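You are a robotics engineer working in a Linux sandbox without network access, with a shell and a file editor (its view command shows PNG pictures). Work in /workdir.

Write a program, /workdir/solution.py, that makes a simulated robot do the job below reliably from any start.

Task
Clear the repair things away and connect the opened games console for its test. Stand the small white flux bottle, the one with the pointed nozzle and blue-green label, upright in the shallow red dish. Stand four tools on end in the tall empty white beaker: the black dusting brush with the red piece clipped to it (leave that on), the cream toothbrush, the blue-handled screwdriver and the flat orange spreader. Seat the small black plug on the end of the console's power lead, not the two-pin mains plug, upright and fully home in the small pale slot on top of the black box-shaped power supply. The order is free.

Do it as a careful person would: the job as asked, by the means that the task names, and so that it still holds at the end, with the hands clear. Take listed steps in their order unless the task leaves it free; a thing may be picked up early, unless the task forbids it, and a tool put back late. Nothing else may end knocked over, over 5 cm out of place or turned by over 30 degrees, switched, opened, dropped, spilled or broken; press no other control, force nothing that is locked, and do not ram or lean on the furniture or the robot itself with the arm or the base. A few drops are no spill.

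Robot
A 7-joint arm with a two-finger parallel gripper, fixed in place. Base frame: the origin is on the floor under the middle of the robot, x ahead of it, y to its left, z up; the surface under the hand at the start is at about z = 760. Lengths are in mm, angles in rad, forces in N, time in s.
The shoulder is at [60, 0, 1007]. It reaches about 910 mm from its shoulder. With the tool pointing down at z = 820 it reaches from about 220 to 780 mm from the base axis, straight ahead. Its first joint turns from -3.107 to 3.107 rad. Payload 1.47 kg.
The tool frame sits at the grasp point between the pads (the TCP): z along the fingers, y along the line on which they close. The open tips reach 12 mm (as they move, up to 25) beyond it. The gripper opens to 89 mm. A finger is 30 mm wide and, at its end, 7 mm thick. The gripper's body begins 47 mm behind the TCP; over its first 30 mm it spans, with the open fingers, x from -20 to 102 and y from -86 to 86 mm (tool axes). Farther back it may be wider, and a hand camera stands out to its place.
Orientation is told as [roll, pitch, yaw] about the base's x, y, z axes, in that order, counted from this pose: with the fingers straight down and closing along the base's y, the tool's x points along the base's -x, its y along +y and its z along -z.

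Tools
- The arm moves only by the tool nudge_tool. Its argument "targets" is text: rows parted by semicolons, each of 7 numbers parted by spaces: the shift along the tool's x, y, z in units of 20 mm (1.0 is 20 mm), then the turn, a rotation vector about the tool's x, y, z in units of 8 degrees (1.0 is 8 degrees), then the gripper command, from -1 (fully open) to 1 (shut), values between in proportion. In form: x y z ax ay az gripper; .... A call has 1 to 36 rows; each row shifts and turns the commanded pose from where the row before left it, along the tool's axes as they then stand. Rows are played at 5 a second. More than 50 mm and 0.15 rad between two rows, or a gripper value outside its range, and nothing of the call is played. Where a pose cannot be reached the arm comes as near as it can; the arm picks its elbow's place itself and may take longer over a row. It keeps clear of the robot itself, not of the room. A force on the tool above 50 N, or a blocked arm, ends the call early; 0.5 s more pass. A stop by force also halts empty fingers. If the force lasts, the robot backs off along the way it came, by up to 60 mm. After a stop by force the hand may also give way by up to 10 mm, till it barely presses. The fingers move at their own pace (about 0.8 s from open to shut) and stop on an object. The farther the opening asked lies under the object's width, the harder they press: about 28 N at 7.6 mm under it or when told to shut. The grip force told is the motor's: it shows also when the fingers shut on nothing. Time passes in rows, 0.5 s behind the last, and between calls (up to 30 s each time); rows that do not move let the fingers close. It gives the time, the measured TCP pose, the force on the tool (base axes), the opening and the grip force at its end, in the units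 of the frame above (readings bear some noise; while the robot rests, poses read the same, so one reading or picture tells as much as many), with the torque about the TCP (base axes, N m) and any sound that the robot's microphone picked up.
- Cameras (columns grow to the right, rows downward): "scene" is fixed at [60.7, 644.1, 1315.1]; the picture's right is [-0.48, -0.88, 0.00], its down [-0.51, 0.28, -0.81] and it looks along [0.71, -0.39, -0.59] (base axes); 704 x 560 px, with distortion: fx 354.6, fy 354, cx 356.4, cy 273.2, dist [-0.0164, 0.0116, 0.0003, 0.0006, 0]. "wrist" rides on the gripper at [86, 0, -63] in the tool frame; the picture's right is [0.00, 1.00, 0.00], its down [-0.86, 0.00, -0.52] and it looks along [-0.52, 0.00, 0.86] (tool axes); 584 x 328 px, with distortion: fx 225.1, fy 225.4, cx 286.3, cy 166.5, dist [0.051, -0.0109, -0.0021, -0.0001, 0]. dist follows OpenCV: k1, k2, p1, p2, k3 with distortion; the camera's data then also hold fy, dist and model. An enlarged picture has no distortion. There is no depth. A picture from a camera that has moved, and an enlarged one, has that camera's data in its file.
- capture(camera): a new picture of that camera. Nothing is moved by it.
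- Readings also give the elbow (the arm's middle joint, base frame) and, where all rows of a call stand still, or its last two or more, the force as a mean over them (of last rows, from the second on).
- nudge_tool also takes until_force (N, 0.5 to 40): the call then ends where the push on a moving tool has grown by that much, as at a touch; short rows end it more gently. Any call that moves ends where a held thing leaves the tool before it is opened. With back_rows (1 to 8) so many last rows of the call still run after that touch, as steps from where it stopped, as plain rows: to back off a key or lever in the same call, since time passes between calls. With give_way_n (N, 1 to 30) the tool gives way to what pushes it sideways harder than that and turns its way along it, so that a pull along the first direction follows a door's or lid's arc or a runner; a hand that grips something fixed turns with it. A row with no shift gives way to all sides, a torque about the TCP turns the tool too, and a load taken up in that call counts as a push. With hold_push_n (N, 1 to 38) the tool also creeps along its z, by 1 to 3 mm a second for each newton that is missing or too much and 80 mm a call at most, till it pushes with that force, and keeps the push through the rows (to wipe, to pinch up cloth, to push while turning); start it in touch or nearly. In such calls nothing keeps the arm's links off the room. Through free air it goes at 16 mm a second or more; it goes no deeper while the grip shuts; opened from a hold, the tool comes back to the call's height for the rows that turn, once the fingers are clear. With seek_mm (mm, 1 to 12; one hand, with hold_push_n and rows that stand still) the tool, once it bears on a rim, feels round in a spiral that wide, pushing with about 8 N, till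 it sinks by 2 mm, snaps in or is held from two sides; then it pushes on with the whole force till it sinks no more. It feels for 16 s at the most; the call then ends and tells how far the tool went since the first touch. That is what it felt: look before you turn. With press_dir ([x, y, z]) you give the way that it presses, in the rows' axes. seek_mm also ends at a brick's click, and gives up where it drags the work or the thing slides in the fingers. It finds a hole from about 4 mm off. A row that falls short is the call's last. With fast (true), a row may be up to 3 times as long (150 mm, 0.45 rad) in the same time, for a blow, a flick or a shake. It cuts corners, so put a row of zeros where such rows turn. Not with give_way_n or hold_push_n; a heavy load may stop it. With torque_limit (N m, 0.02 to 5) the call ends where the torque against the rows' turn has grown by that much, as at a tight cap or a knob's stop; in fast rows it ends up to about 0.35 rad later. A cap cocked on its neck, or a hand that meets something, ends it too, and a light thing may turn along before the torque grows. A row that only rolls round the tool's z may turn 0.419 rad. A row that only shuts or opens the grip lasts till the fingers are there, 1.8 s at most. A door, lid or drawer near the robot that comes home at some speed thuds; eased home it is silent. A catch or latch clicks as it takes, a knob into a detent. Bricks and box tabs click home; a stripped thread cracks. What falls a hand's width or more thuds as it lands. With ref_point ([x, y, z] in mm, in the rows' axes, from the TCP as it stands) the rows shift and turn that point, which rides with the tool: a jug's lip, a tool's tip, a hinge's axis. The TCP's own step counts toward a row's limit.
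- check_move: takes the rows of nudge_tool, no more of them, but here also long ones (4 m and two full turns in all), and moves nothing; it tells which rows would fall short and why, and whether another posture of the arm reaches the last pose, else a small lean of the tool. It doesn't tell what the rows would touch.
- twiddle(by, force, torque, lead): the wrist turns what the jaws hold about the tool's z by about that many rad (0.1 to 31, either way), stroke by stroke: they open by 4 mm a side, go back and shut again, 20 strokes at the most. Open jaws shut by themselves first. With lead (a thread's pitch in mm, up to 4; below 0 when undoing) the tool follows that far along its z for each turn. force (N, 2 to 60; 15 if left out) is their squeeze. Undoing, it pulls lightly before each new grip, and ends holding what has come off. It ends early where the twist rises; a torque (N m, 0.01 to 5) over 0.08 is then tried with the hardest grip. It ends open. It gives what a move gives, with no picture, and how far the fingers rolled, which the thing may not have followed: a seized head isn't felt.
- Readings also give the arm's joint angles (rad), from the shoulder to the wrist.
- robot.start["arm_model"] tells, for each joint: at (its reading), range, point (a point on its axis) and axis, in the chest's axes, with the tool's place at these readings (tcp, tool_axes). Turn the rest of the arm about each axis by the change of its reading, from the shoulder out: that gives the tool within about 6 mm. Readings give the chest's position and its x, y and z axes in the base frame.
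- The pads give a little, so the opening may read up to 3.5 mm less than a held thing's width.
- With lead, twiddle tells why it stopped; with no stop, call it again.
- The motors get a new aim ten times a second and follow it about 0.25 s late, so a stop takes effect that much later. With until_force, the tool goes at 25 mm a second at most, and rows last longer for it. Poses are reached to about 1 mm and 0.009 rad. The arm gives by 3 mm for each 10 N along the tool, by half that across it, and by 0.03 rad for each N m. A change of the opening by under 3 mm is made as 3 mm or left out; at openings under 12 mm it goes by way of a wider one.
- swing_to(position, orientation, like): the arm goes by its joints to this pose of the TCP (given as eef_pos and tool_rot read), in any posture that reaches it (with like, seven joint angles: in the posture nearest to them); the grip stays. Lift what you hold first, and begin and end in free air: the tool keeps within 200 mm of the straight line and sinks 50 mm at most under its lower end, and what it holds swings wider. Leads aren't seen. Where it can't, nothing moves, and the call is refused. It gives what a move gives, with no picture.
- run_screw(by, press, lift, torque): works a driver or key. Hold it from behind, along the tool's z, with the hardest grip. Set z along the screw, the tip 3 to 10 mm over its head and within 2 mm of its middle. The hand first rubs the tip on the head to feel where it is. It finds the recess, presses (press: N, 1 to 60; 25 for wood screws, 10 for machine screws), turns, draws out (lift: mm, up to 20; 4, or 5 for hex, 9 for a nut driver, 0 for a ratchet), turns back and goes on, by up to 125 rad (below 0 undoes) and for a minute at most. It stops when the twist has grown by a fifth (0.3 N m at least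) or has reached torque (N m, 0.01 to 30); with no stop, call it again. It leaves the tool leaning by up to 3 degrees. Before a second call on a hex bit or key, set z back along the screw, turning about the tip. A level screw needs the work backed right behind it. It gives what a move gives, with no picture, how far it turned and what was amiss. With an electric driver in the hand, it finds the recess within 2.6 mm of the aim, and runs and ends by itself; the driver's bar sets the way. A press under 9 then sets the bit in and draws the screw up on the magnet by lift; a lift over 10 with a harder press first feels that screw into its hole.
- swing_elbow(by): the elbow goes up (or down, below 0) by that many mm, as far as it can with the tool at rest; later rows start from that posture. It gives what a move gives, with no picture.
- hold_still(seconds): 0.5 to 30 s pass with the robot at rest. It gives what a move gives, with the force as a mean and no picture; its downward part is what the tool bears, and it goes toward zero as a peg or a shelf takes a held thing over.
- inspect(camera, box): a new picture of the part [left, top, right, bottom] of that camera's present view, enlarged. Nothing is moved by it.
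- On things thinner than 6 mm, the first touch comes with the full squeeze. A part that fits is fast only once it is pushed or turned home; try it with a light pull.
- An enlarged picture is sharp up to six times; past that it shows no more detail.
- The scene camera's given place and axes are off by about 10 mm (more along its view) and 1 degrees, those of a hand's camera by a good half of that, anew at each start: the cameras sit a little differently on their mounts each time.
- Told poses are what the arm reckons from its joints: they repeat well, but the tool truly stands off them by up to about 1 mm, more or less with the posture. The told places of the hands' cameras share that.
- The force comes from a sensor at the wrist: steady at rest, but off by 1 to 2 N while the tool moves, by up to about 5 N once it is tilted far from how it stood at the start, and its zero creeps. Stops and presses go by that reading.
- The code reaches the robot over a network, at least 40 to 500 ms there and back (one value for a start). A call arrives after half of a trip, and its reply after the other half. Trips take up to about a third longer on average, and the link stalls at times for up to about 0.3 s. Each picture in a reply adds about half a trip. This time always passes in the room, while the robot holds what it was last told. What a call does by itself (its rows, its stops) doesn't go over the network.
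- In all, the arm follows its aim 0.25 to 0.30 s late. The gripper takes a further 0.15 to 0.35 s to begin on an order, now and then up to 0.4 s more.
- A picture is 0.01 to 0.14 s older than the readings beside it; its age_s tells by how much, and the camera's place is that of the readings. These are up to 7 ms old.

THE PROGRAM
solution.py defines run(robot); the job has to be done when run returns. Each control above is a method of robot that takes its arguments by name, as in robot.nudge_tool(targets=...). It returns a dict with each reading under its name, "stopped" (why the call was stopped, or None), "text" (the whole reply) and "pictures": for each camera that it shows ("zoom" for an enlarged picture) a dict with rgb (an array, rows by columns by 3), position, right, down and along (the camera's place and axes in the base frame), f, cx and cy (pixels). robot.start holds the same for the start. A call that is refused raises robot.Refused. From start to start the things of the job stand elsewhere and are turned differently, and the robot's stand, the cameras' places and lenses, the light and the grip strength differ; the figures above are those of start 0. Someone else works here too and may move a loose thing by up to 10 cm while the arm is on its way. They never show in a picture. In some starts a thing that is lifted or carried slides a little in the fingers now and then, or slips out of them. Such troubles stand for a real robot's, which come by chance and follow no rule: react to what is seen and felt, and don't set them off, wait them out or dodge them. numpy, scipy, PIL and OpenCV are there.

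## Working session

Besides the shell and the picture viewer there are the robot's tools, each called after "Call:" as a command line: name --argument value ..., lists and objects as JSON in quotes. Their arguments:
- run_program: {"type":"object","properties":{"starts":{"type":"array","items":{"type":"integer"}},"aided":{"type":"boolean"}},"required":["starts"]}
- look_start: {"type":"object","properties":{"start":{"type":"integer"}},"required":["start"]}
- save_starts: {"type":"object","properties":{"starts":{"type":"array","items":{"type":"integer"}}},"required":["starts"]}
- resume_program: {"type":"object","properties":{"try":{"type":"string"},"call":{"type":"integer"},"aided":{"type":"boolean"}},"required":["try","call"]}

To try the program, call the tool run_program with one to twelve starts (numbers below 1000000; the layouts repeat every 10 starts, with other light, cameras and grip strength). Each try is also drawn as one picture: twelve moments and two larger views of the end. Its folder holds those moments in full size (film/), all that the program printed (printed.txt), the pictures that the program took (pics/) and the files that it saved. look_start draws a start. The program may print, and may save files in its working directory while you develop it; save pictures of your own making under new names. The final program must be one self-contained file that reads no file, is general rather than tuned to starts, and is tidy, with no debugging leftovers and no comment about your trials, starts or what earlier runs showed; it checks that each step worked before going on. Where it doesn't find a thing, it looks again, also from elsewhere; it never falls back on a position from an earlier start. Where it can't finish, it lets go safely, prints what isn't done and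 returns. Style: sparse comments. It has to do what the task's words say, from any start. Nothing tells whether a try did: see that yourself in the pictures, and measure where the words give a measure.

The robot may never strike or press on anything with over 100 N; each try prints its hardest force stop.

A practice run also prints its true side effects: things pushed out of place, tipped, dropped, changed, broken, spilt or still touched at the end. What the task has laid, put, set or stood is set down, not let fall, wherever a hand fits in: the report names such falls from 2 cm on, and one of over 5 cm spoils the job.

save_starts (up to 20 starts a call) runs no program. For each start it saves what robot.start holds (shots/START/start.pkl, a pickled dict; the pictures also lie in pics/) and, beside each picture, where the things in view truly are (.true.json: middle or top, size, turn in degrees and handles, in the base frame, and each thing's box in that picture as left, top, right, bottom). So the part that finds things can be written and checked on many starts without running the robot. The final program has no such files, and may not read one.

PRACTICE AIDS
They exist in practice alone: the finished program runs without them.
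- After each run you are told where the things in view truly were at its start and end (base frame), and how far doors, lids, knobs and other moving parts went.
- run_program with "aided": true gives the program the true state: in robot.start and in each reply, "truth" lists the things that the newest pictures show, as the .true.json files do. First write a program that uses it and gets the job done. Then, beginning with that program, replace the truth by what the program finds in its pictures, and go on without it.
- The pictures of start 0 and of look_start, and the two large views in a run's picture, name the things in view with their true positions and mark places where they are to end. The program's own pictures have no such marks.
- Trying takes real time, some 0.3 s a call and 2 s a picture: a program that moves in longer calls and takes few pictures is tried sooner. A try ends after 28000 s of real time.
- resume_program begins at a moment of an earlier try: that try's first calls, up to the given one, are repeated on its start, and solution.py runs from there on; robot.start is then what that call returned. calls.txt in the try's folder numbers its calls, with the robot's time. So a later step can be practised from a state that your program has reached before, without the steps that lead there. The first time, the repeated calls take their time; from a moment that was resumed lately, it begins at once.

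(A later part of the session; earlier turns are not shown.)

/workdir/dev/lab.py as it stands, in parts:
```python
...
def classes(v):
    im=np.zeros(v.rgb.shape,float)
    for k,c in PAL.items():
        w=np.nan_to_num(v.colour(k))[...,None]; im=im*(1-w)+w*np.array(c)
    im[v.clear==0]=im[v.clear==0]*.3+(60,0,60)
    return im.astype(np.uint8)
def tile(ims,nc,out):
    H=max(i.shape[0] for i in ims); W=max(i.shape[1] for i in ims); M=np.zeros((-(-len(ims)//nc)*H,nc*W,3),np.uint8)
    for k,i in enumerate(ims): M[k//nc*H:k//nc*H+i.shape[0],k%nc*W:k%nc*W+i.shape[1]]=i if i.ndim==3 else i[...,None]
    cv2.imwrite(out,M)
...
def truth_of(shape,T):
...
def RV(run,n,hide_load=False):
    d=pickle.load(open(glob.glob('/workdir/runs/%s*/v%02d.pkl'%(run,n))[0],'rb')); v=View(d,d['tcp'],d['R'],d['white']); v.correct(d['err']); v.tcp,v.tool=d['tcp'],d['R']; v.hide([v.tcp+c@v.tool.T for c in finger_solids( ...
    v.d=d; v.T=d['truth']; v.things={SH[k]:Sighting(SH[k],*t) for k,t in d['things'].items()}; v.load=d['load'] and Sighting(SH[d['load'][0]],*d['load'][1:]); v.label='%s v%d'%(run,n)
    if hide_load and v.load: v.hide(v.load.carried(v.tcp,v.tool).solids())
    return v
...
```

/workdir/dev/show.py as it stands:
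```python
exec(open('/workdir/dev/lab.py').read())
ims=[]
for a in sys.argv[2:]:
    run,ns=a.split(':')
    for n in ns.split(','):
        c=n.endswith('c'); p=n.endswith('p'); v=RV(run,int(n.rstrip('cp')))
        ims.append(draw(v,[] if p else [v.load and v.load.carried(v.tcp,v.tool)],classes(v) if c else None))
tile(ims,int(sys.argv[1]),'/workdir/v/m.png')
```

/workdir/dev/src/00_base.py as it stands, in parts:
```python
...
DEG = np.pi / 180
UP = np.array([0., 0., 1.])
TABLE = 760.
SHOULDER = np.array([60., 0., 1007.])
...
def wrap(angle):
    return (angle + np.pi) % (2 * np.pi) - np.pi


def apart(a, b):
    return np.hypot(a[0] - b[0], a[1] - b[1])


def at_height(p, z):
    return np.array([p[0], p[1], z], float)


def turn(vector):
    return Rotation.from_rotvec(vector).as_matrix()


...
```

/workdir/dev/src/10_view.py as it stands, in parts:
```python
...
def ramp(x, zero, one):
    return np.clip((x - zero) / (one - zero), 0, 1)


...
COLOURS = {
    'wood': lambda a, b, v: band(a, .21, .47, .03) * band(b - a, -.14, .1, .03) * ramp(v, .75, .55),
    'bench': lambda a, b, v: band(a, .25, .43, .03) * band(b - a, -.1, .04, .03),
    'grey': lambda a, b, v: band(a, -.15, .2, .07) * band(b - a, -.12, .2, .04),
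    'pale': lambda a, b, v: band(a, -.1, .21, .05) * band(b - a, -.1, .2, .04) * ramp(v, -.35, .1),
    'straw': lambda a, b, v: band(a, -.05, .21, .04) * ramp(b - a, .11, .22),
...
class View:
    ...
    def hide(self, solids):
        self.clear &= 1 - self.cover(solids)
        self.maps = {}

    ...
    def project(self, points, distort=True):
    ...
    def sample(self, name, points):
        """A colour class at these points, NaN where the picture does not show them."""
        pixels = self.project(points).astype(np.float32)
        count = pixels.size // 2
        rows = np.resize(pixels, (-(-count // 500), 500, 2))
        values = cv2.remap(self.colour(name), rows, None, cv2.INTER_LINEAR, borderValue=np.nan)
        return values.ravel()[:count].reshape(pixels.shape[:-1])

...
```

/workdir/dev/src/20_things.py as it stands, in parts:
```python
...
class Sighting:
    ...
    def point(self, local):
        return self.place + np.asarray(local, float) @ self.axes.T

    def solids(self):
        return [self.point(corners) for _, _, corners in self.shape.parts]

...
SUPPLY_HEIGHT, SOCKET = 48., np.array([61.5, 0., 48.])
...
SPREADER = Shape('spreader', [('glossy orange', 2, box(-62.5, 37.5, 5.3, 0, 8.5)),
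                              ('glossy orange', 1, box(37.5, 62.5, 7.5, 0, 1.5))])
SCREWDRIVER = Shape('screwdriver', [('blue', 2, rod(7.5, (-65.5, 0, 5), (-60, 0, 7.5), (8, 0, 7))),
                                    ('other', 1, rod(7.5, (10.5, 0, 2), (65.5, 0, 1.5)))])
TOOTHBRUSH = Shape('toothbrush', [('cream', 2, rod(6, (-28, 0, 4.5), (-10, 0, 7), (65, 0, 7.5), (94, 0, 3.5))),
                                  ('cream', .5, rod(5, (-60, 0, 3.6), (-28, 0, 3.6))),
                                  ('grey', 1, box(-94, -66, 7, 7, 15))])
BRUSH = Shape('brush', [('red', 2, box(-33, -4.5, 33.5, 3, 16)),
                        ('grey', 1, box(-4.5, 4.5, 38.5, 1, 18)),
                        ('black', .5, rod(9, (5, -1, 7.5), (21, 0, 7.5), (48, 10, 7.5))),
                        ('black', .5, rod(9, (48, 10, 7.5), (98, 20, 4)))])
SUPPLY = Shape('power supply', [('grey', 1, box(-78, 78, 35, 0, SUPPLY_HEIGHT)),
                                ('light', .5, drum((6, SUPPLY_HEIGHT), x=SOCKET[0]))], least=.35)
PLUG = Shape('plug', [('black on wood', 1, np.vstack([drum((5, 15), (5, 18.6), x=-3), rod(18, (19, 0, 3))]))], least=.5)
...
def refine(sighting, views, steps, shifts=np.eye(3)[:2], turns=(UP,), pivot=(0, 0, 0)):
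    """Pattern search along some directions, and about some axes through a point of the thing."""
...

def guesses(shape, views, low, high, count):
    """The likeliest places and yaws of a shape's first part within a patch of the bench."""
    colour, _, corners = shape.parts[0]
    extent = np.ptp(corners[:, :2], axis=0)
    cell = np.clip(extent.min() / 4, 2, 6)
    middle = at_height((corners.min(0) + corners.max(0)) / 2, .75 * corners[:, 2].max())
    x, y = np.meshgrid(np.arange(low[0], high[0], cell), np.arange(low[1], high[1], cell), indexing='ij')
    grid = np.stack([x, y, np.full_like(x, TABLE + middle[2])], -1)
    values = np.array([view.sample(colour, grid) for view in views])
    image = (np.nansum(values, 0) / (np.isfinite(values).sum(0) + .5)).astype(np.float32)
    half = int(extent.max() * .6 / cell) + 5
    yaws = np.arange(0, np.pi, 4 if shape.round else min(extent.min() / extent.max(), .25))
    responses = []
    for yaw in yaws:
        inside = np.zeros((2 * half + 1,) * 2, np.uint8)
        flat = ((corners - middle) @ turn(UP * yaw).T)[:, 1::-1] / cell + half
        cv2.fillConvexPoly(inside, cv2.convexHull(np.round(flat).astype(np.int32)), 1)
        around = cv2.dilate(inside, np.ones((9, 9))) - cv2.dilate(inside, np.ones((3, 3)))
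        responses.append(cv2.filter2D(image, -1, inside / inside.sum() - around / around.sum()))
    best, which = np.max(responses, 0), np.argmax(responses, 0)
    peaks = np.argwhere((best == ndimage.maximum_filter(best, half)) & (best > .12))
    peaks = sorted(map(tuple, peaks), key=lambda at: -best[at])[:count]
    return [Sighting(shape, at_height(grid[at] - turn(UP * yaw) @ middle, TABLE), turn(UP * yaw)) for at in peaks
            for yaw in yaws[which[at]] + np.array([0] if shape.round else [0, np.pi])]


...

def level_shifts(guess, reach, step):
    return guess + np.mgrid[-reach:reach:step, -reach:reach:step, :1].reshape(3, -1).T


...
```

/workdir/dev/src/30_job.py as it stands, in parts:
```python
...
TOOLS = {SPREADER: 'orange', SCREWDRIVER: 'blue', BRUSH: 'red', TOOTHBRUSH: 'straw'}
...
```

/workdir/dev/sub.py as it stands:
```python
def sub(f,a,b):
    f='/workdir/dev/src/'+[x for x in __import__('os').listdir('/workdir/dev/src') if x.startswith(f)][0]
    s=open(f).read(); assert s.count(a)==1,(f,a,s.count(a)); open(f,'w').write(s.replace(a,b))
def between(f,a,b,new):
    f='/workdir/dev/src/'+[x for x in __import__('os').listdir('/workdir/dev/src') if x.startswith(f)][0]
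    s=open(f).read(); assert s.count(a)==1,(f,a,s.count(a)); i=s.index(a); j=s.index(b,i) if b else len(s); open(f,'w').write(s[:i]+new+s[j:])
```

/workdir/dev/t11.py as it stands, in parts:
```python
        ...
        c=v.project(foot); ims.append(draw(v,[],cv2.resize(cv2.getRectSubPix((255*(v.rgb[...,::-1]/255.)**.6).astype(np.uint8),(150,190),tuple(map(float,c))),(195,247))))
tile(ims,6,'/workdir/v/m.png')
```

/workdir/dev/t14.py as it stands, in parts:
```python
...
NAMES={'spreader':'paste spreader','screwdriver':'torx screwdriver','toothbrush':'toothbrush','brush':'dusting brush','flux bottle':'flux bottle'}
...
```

```bash
cd /workdir && cat > dev/t16.py <<'EOF'
exec(open('/workdir/dev/t14.py').read().split("if __name__")[0])
def cb_views(pat='01[78]_*'):
    out=[]
    for d in sorted(glob.glob('/workdir/runs/'+pat)):
        L=open(d+'/log.txt').read().split('\n')
        for i,l in enumerate(L):
            if 'check_beaker' in l:
                n=[int(m[1]) for x in L[i-4:i] for m in [re.search(r'look v(\d+)',x)] if m][-1]
                out.append((os.path.basename(d),n))
    return out
if __name__=='__main__':
  res={}
  for run,n in cb_views():
    v=RV(run,n); b=at_height(v.T['water beaker']['centre'],TABLE)
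    for shape,cols in ((SPREADER,['orange','glossy orange']),(SCREWDRIVER,['blue']),(BRUSH,['red']),(TOOTHBRUSH,['straw','cream'])):
        t=v.T.get(NAMES[shape.name]); ins=bool(t and t['centre'][2]>790)
        for c in cols:
          for R in ((43,) if shape is not TOOTHBRUSH else (43,75)):
            g=np.mgrid[-R:R+1:1,-R:R+1:1,130:131].reshape(3,-1).T.astype(float); g=g[np.hypot(g[:,0],g[:,1])<R]
            res.setdefault((shape.name,c,R),[[],[]])[ins].append((int((v.sample(c,b+g)>.5).sum()),run[-2:]+':%d'%n))
  for k,(o,i) in res.items(): print(k,'OUT',sorted(o)[-4:],'IN',sorted(i)[:4],len(i))
EOF
python3 dev/t16.py
```

```text
('spreader', 'orange', 43) OUT [(0, '41:100'), (0, '41:46'), (0, '41:51'), (92, '40:68')] IN [(51, '47:47'), (52, '47:35'), (59, '32:66'), (67, '43:22')] 43
('spreader', 'glossy orange', 43) OUT [(0, '41:46'), (0, '41:51'), (20, '41:100'), (92, '40:68')] IN [(63, '47:47'), (64, '47:35'), (70, '32:66'), (70, '45:48')] 43
('screwdriver', 'blue', 43) OUT [(0, '46:12'), (0, '47:12'), (0, '48:12'), (0, '49:21')] IN [(157, '45:36'), (175, '45:48'), (176, '49:73'), (178, '48:24')] 38
('brush', 'red', 43) OUT [(0, '48:12'), (0, '49:21'), (0, '49:49'), (4, '48:17')] IN [(1192, '41:51'), (1224, '41:100'), (1408, '47:35'), (1429, '47:47')] 24
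('toothbrush', 'straw', 43) OUT [(75, '46:22'), (88, '43:22'), (88, '49:54'), (198, '42:33')] IN [(218, '44:34'), (278, '32:66'), (281, '46:35'), (283, '35:34')] 13
('toothbrush', 'straw', 75) OUT [(88, '49:54'), (107, '40:51'), (107, '40:56'), (199, '42:33')] IN [(324, '44:34'), (363, '46:35'), (396, '35:34'), (523, '45:48')] 13
('toothbrush', 'cream', 43) OUT [(0, '48:24'), (0, '49:21'), (0, '49:49'), (0, '49:54')] IN [(39, '42:45'), (54, '48:37'), (60, '46:35'), (71, '44:34')] 13
('toothbrush', 'cream', 75) OUT [(0, '49:49'), (0, '49:54'), (83, '40:51'), (87, '40:56')] IN [(138, '46:35'), (167, '38:127'), (169, '44:34'), (193, '35:34')] 13
```

```bash
cd /workdir && cat > dev/t17.py <<'EOF'
exec(open('/workdir/dev/t16.py').read().split("if __name__")[0])
ims=[]
for run,n in [('018_start40',68),('018_start41',100),('018_start40',51),('018_start42',33),('018_start42',45),('018_start48',37),('018_start46',35),('018_start44',34),('018_start47',47),('018_start45',48)]:
    v=RV(run,n); b=at_height(v.T['water beaker']['centre'],890); c=v.project(b).astype(int); 
    f=lambda im:cv2.resize(cv2.getRectSubPix(im,(160,160),tuple(map(float,c))),(240,240))
    a=f(v.rgb[...,::-1].copy()); cv2.putText(a,run[-2:]+':%d'%n,(4,14),0,.5,(0,255,255)); ims.append(np.vstack([a,f(classes(v))]))
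tile(ims,5,'/workdir/v/m.png')
EOF
python3 dev/t17.py
```

```text
Traceback (most recent call last):
  File "/workdir/dev/t17.py", line 1, in <module>
    exec(open('/workdir/dev/t16.py').read().split("if __name__")[0])
    ~~~~^^^^^^^^^^^^^^^^^^^^^^^^^^^^^^^^^^^^^^^^^^^^^^^^^^^^^^^^^^^^
  File "<string>", line 1
    exec(open('/workdir/dev/t14.py').read().split("
                                                  ^
SyntaxError: unterminated string literal (detected at line 1)
```

View /workdir/v/m.png

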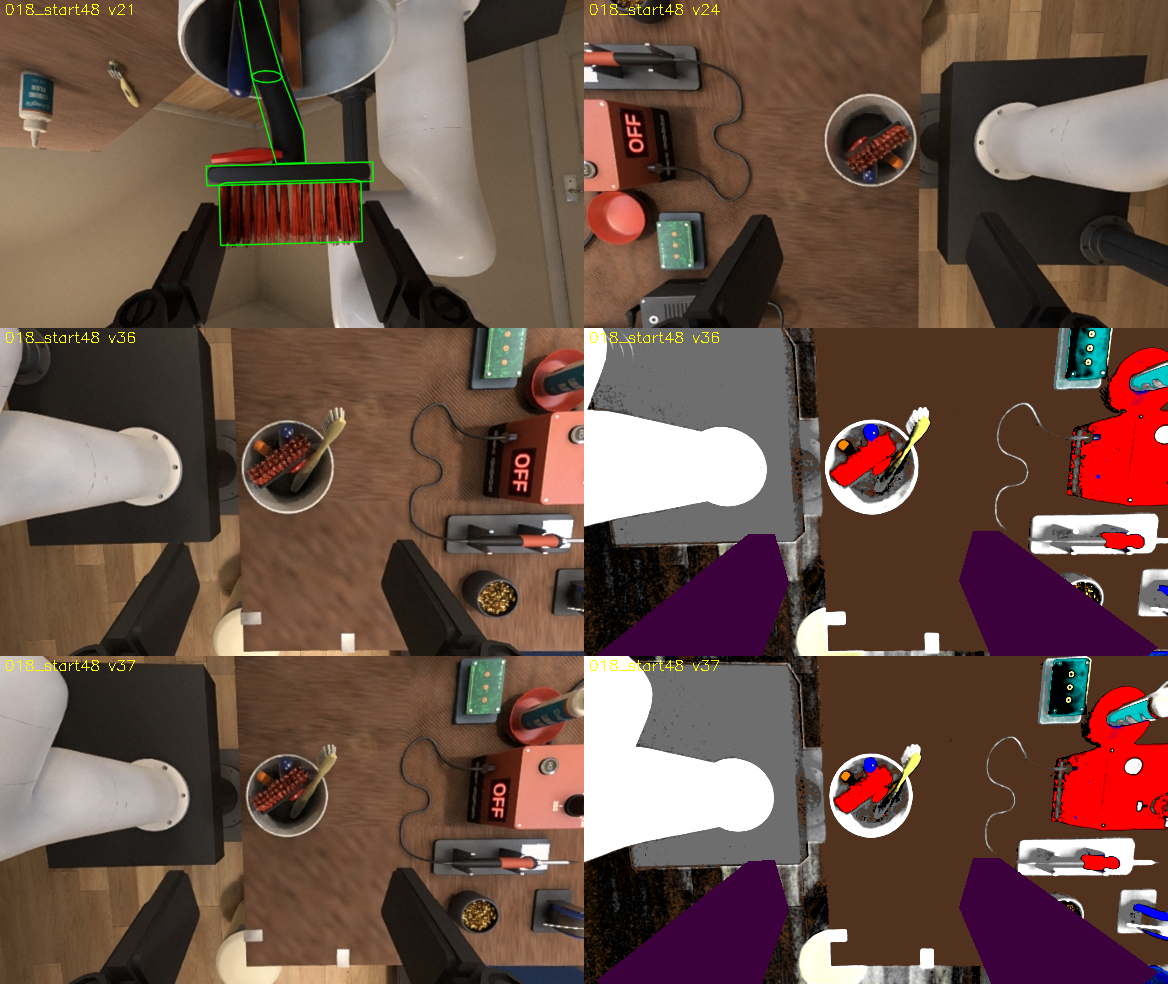

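```bash
cd /workdir && sed -i "1s/.*/exec(open('\/workdir\/dev\/lab.py').read())/" dev/t17.py && python3 dev/t17.py && echo ok
```

```text
ok
```

View /workdir/v/m.png

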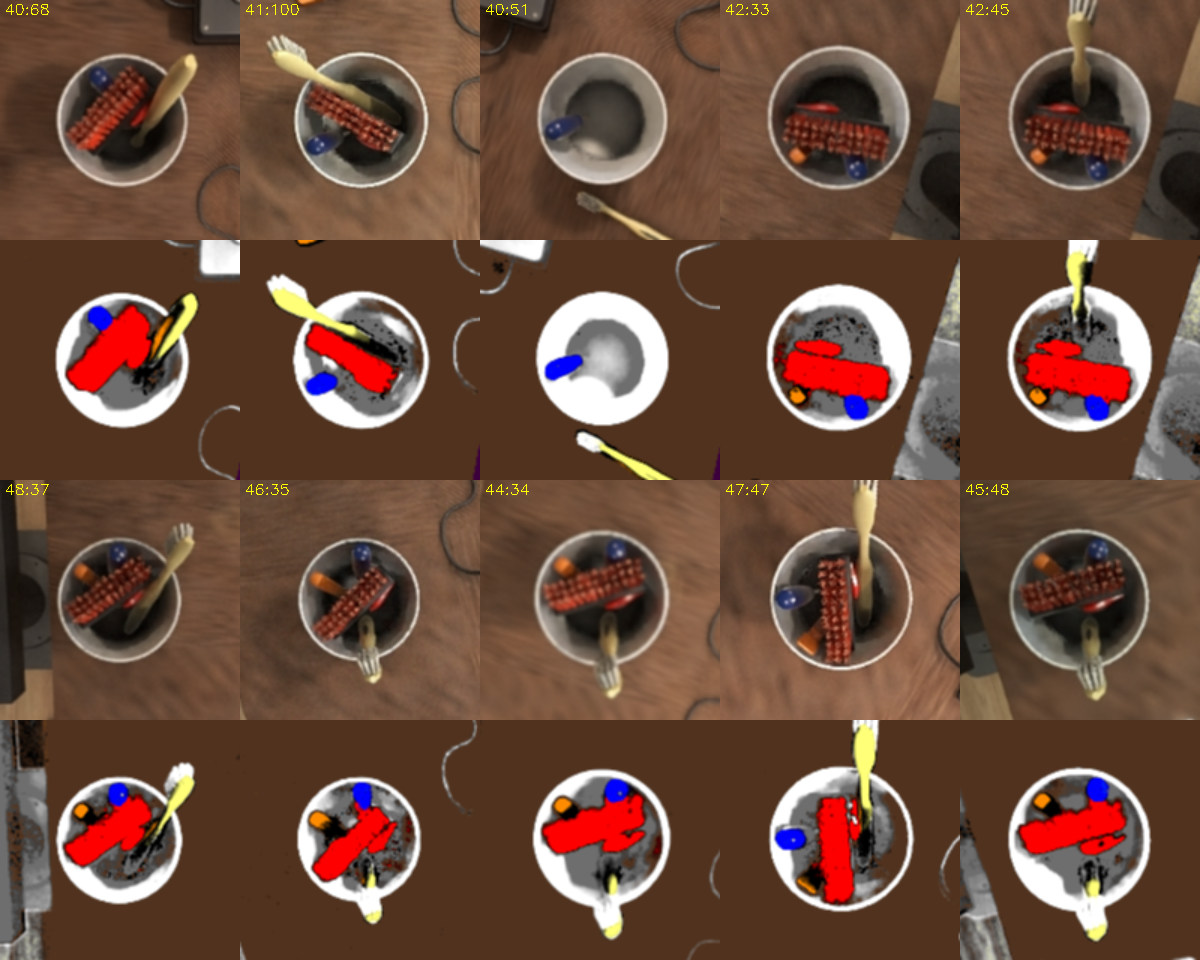

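```bash
cd /workdir && for s in 41 43; do sed -n '/^SEAT_PLUG/,/^STAND_BOTTLE/p' runs/018_start$s/log.txt | grep -E "find\(plug|ring_c|barrel_c|check_s|push_p|^[A-Z]|TROUB" | cut -c1-170 | sed 's/  */ /g'; done
```

```text
SEAT_PLUG plug (#224)
 ring_centre(v52 [621.3 54.8 808. ]) -> [619.8 53. 808. ] [0.0s]
 find(plug [v52]) -> plug@[687.4 69.6 760. ] yaw 89 pitch -0 sc 0.81 TRUE [688.0, 77.0, 771.0] yaw -89.0 tilt 11 z [759.0, 783.0] [0.1s]
PICK plug (#226)
 find(plug [v53]) -> plug@[686.7 71. 760. ] yaw 88 pitch -0 sc 0.66 TRUE [688.0, 77.0, 771.0] yaw -89.0 tilt 11 z [759.0, 783.0] [0.1s]
 ring_centre(v54 [619.8 53. 808. ]) -> [619.1 54.6 808. ] [0.0s]
 barrel_centre(v54 [621.1 61.5 819.3]) -> [617.2 57.4 819.3] [0.0s]
 push_plug([622.9 67.8 836.9]) -> False [0.0s]
 ring_centre(v55 [619.8 53. 808. ]) -> [619.1 55. 808. ] [0.0s]
 barrel_centre(v55 [619. 61.7 820.1]) -> [617. 58.4 820.1] [0.0s]
 push_plug([624.9 71.5 836.9]) -> False [0.0s]
 ring_centre(v56 [619.8 53. 808. ]) -> [619.1 55. 808. ] [0.0s]
 barrel_centre(v56 [619.5 62.1 819.6]) -> [620.8 63.5 819.6] [0.0s]
 push_plug([623.6 71.5 836.9]) -> False [0.0s]
 ring_centre(v57 [619.8 53. 808. ]) -> [619. 54.8 808. ] [0.0s]
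 barrel_centre(v57 [619.6 62. 820.8]) -> [618.6 62.2 820.8] [0.0s]
 push_plug([624.5 68.3 836.9]) -> True [0.0s]
 barrel_centre(v58 [619.8 53. 827. ]) -> [618.2 58.2 827. ] [0.0s]
 ring_centre(v58 [619.8 53. 808. ]) -> [619. 54.7 808. ] [0.0s]
 check_socket() -> False [0.1s]
 seat_plug TROUBLE the plug is not in its socket
FREE_HAND (#269)
SURVEY (#270)
SEAT_PLUG plug (#292)
 ring_centre(v66 [622.2 55. 808. ]) -> [619.4 53.5 808. ] [0.0s]
 find(plug [v66]) -> plug@[633.3 95.2 760. ] yaw 62 pitch -0 sc 0.53 TRUE [629.0, 84.0, 816.0] yaw -117.0 tilt 17 z [803.0, 829.0] [0.0s]
PICK plug (#294)
 pick TROUBLE there is no clear way for the hand
 seat_plug TROUBLE there is no clear way for the hand
FREE_HAND (#295)
SURVEY (#296)
SEAT_PLUG plug (#318)
 ring_centre(v74 [621.7 56.4 808. ]) -> [619.8 53.4 808. ] [0.0s]
 find(plug [v74]) -> plug@[704.9 116.3 760. ] yaw -9 pitch -0 sc 0.58 TRUE [629.0, 84.0, 816.0] yaw -117.0 tilt 17 z [803.0, 829.0] [0.0s]
PICK plug (#320)
 pick TROUBLE there is no clear way for the hand
 seat_plug TROUBLE there is no clear way for the hand
FREE_HAND (#321)
SURVEY (#322)
STAND_BOTTLE flux bottle (#344)
SEAT_PLUG plug (#107)
 ring_centre(v23 [619. 255.6 808. ]) -> [619. 254.9 808. ] [0.0s]
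 find(plug [v23]) -> plug@[686.5 271.3 760. ] yaw 88 pitch -0 sc 0.80 TRUE [688.0, 277.0, 771.0] yaw -89.0 tilt 11 z [759.0, 783.0] [0.1s]
PICK plug (#110)
 find(plug [v24]) -> plug@[686.5 273.1 760. ] yaw 89 pitch -0 sc 0.68 TRUE [688.0, 277.0, 771.0] yaw -89.0 tilt 11 z [759.0, 783.0] [0.1s]
 ring_centre(v25 [619. 254.9 808. ]) -> [618.5 256.9 808. ] [0.0s]
 barrel_centre(v25 [622.7 263.2 820.5]) -> [621.3 257. 820.5] [0.0s]
 push_plug([619.8 271.2 836.9]) -> False [0.0s]
 ring_centre(v26 [619. 254.9 808. ]) -> [618.5 257.2 808. ] [0.0s]
 barrel_centre(v26 [619.6 263.5 820.2]) -> [615.8 262.8 820.2] [0.0s]
 push_plug([623.6 272.3 836.9]) -> False [0.0s]
 ring_centre(v27 [619. 254.9 808. ]) -> [618.5 257.3 808. ] [0.0s]
 barrel_centre(v27 [618. 263.2 819.3]) -> [619. 264.2 819.3] [0.0s]
 push_plug([622.7 273. 836.9]) -> False [0.0s]
 ring_centre(v28 [619. 254.9 808. ]) -> [618.4 257.1 808. ] [0.0s]
 barrel_centre(v28 [618.4 263.6 820.2]) -> [617.5 262.8 820.2] [0.0s]
 push_plug([623.4 270.6 836.9]) -> True [0.0s]
 barrel_centre(v29 [619. 254.9 827. ]) -> [619.2 259.8 827. ] [0.0s]
 ring_centre(v29 [619. 254.9 808. ]) -> [618.6 256.3 808. ] [0.0s]
 check_socket() -> False [0.1s]
 seat_plug TROUBLE the plug is not in its socket
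FREE_HAND (#153)
SURVEY (#154)
SEAT_PLUG plug (#177)
 ring_centre(v37 [620.8 255.7 808. ]) -> [619.9 254.8 808. ] [0.0s]
 find(plug [v37]) -> plug@[730.3 315.6 760. ] yaw -178 pitch -0 sc 0.58 TRUE [623.0, 287.0, 816.0] yaw -119.0 tilt 20 z [802.0, 830.0] [0.1s]
PICK plug (#180)
 find(plug [v38]) -> None TRUE [623.0, 287.0, 816.0] yaw -119.0 tilt 20 z [802.0, 830.0] [0.1s]
 find(plug [v39]) -> plug@[845.9 443.2 760. ] yaw -89 pitch -0 sc 0.55 TRUE [623.0, 287.0, 816.0] yaw -119.0 tilt 20 z [802.0, 830.0] [0.1s]
 pick TROUBLE there is no clear way for the hand
 seat_plug TROUBLE there is no clear way for the hand
FREE_HAND (#189)
SURVEY (#189)
SEAT_PLUG plug (#211)
 ring_centre(v47 [621.3 256.4 808. ]) -> [619.8 254.7 808. ] [0.0s]
 find(plug [v47]) -> plug@[581.3 199.9 760. ] yaw 7 pitch -0 sc 0.51 TRUE [623.0, 287.0, 816.0] yaw -119.0 tilt 20 z [802.0, 830.0] [0.0s]
PICK plug (#214)
 pick TROUBLE there is no clear way for the hand
 seat_plug TROUBLE there is no clear way for the hand
FREE_HAND (#215)
SURVEY (#216)
STAND_BOTTLE flux bottle (#237)
```

```bash
cd /workdir && python3 dev/show.py 2 018_start41:52p,66p 018_start43:37p,29p
```

```text
(no output)
```

View /workdir/v/m.png

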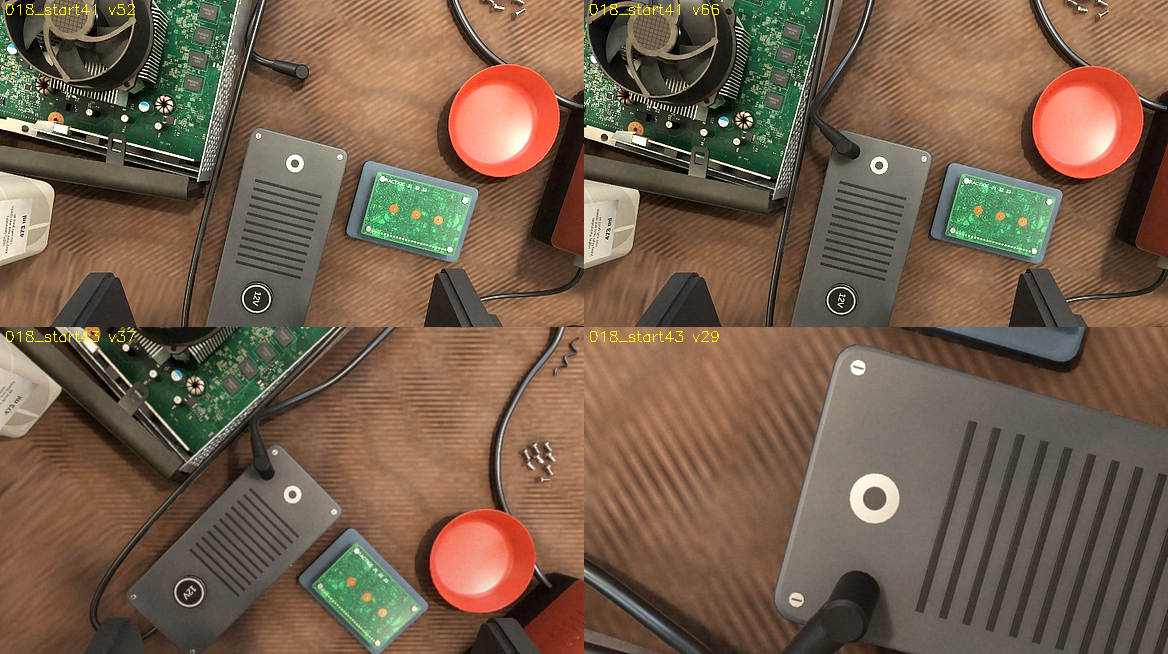

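```bash
cd /workdir && python3 - <<'EOF'
exec(open('dev/sub.py').read())
between('20','def guesses(','def level_shifts','''def guesses(shape, views, low, high, level, count):
    """The likeliest places and yaws of a shape's first part within a level patch."""
    colour, _, corners = shape.parts[0]
    extent = np.ptp(corners[:, :2], axis=0)
    cell = np.clip(extent.min() / 4, 2, 6)
    middle = at_height((corners.min(0) + corners.max(0)) / 2, .75 * corners[:, 2].max())
    x, y = np.meshgrid(np.arange(low[0], high[0], cell), np.arange(low[1], high[1], cell), indexing='ij')
    grid = np.stack([x, y, np.full_like(x, level + middle[2])], -1)
    values = np.array([view.sample(colour, grid) for view in views])
    image = (np.nansum(values, 0) / (np.isfinite(values).sum(0) + .5)).astype(np.float32)
    half = int(extent.max() * .6 / cell) + 5
    yaws = np.arange(0, np.pi, 4 if shape.round else min(extent.min() / extent.max(), .25))
    responses = []
    for yaw in yaws:
        inside = np.zeros((2 * half + 1,) * 2, np.uint8)
        flat = ((corners - middle) @ turn(UP * yaw).T)[:, 1::-1] / cell + half
        cv2.fillConvexPoly(inside, cv2.convexHull(np.round(flat).astype(np.int32)), 1)
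        around = cv2.dilate(inside, np.ones((9, 9))) - cv2.dilate(inside, np.ones((3, 3)))
        responses.append(cv2.filter2D(image, -1, inside / inside.sum() - around / around.sum()))
    best, which = np.max(responses, 0), np.argmax(responses, 0)
    peaks = np.argwhere((best == ndimage.maximum_filter(best, half)) & (best > .12))
    peaks = sorted(map(tuple, peaks), key=lambda at: -best[at])[:count]
    return [Sighting(shape, at_height(grid[at] - turn(UP * yaw) @ middle, level), turn(UP * yaw)) for at in peaks
            for yaw in yaws[which[at]] + np.array([0] if shape.round else [0, np.pi])]


def find(shape, views, was=None, within=130., count=5):
    """The best sighting of a shape, anywhere on the bench or near an earlier one; None if there is no good one."""
    if was is None:
        starts = guesses(shape, views, (150, -500), (1020, 950), TABLE, count)
    else:
        starts = [was, *guesses(shape, views, was.place - within - 70, was.place + within + 70, was.place[2], count)]

    def merit(seen):
        return seen.score + .08 * (was is not None and seen.axes[:, 0] @ was.axes[:, 0] > .8)

    found = [refine(start, views, (3, 1.5, .8)) for start in starts]
    found = [seen for seen in found if 140 < apart(seen.place, SHOULDER) < 950
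             and (was is None or apart(seen.place, was.place) < within)]
    if not found:
        return None
    best = max(found, key=merit)
    ends = [best] if shape.round else [best, replace(best, axes=turn(UP * np.pi) @ best.axes)]
    best = max((refine(end, views, (3, 1.5, .8, .3)) for end in ends), key=merit)
    return best if best.score > shape.least else None


''')
EOF
cat > dev/t18.py <<'EOF'
exec(open('/workdir/dev/lab.py').read())
import re
V=[]
for d in sorted(glob.glob('/workdir/runs/01[678]_*')):
    for l in open(d+'/log.txt'):
        m=re.search(r'find\(plug \[v(\d+)\]',l)
        if m:
            v=RV(os.path.basename(d),int(m[1])); v.label=d[-2:]+':'+m[1]
            if not v.dist.any(): V.append(v)
PLUG.least=.2
B=COLOURS['black on wood']
variants={'old':B,
 'mix.4':lambda a,b,v:B(a,b,v)*(.4+.6*ramp(v,-.1,-.7)),
 'mix.25':lambda a,b,v:B(a,b,v)*(.25+.75*ramp(v,0,-.8)),
 'dark':lambda a,b,v:ramp(v,0,-1.)}
for name,f in variants.items():
    COLOURS['black on wood']=f; out={760:[],808:[]}; wrong=[]
    for v in V:
        v.maps={}; sup=v.things[SUPPLY]; sock=sup.point(SOCKET); t=v.T['console lead plug']; lev=808 if t['centre'][2]>800 else 760
        tr=truth_of(PLUG,v.T)
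        v.hide([c for o,s in v.things.items() if o in TOOLS for c in s.solids()])
        for L,w in ((760,130),(808,45)):
            s=find(PLUG,[v],Sighting(PLUG,at_height(sock,L),turn(UP*(sup.yaw+np.pi/2))),w)
            good=s is not None and L==lev and apart(s.place,tr.place)<8 and abs(wrap(s.yaw-tr.yaw))<.4
            if L==lev: out[L].append('%.2f'%s.score+('' if good else '!'+v.label) if s else 'none!'+v.label)
            elif s: wrong.append((round(float(s.score),2),L,int(wrap(s.yaw-sup.yaw)/DEG)))
    print(name,'wood',' '.join(sorted(out[760])[:12]),[x for x in out[760] if '!' in x],'\n   psu',out[808],'\n   other level',sorted(wrong)[-7:])
EOF
python3 dev/t18.py
```

```text
old wood 0.21 0.21 0.26 0.27 0.63 0.63 0.64 0.64 0.66 0.67 0.67 0.67 ['none!38:99'] 
   psu ['0.44!41:66', '0.43', '0.36!43:37', 'none!43:38', '0.49!43:47'] 
   other level [(0.49, 808, 174), (0.49, 808, 174), (0.49, 808, 174), (0.51, 760, 5), (0.53, 760, 59), (0.56, 760, 60), (0.57, 760, -6)]
mix.4 wood 0.21 0.23 0.26 0.28 0.53 0.59 0.60 0.60 0.60 0.60 0.61 0.61 ['none!38:99'] 
   psu ['0.47', '0.46', '0.53!43:37', 'none!43:38', '0.51'] 
   other level [(0.4, 808, -170), (0.44, 808, -8), (0.47, 760, -8), (0.55, 760, 64), (0.57, 760, 62), (0.57, 760, 63), (0.59, 760, 61)]
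mix.25 wood 0.21 0.23 0.26 0.28 0.48 0.49 0.55 0.56 0.56 0.56 0.56 0.56 ['none!38:99'] 
   psu ['0.51', '0.50', '0.53', 'none!43:38', '0.50'] 
   other level [(0.32, 808, 120), (0.4, 808, -8), (0.47, 760, -172), (0.47, 760, -8), (0.54, 760, 63), (0.55, 760, 61), (0.57, 760, 61)]
dark wood 0.23 0.23 0.23 0.33!41:53 0.37!43:24 0.37!49:56 0.38!44:24 0.40!48:26 0.41!45:38 0.42!32:56 0.42!42:35 0.43!38:117 ['0.56!23:34', '0.48!23:35', '0.52!32:47', '0.52!32:55', '0.42!32:56', '0.56!35:23', '0.48!35:24', '0.52!38:86', '0.48!38:87', '0.54!38:96', '0.44!38:97', 'none!38:99', 'none!38:101', 'none!38:103', 'none!38:105', 'none!38:107', '0.54!38:116', '0.43!38:117', '0.52!40:57', '0.58!41:52', '0.33!41:53', '0.52!42:34', '0.42!42:35', '0.50!43:23', '0.37!43:24', '0.52!44:23', '0.38!44:24', '0.52!45:37', '0.41!45:38', '0.51!46:23', '0.63!47:36', '0.58!48:25', '0.40!48:26', '0.52!49:55', '0.37!49:56'] 
   psu ['0.43', '0.22!41:74', '0.36!43:37', 'none!43:38', '0.32!43:47'] 
   other level [(0.46, 808, -177), (0.46, 808, -9), (0.46, 808, -7), (0.5, 760, 125), (0.51, 760, 37), (0.55, 760, -107), (0.56, 760, -107)]
```

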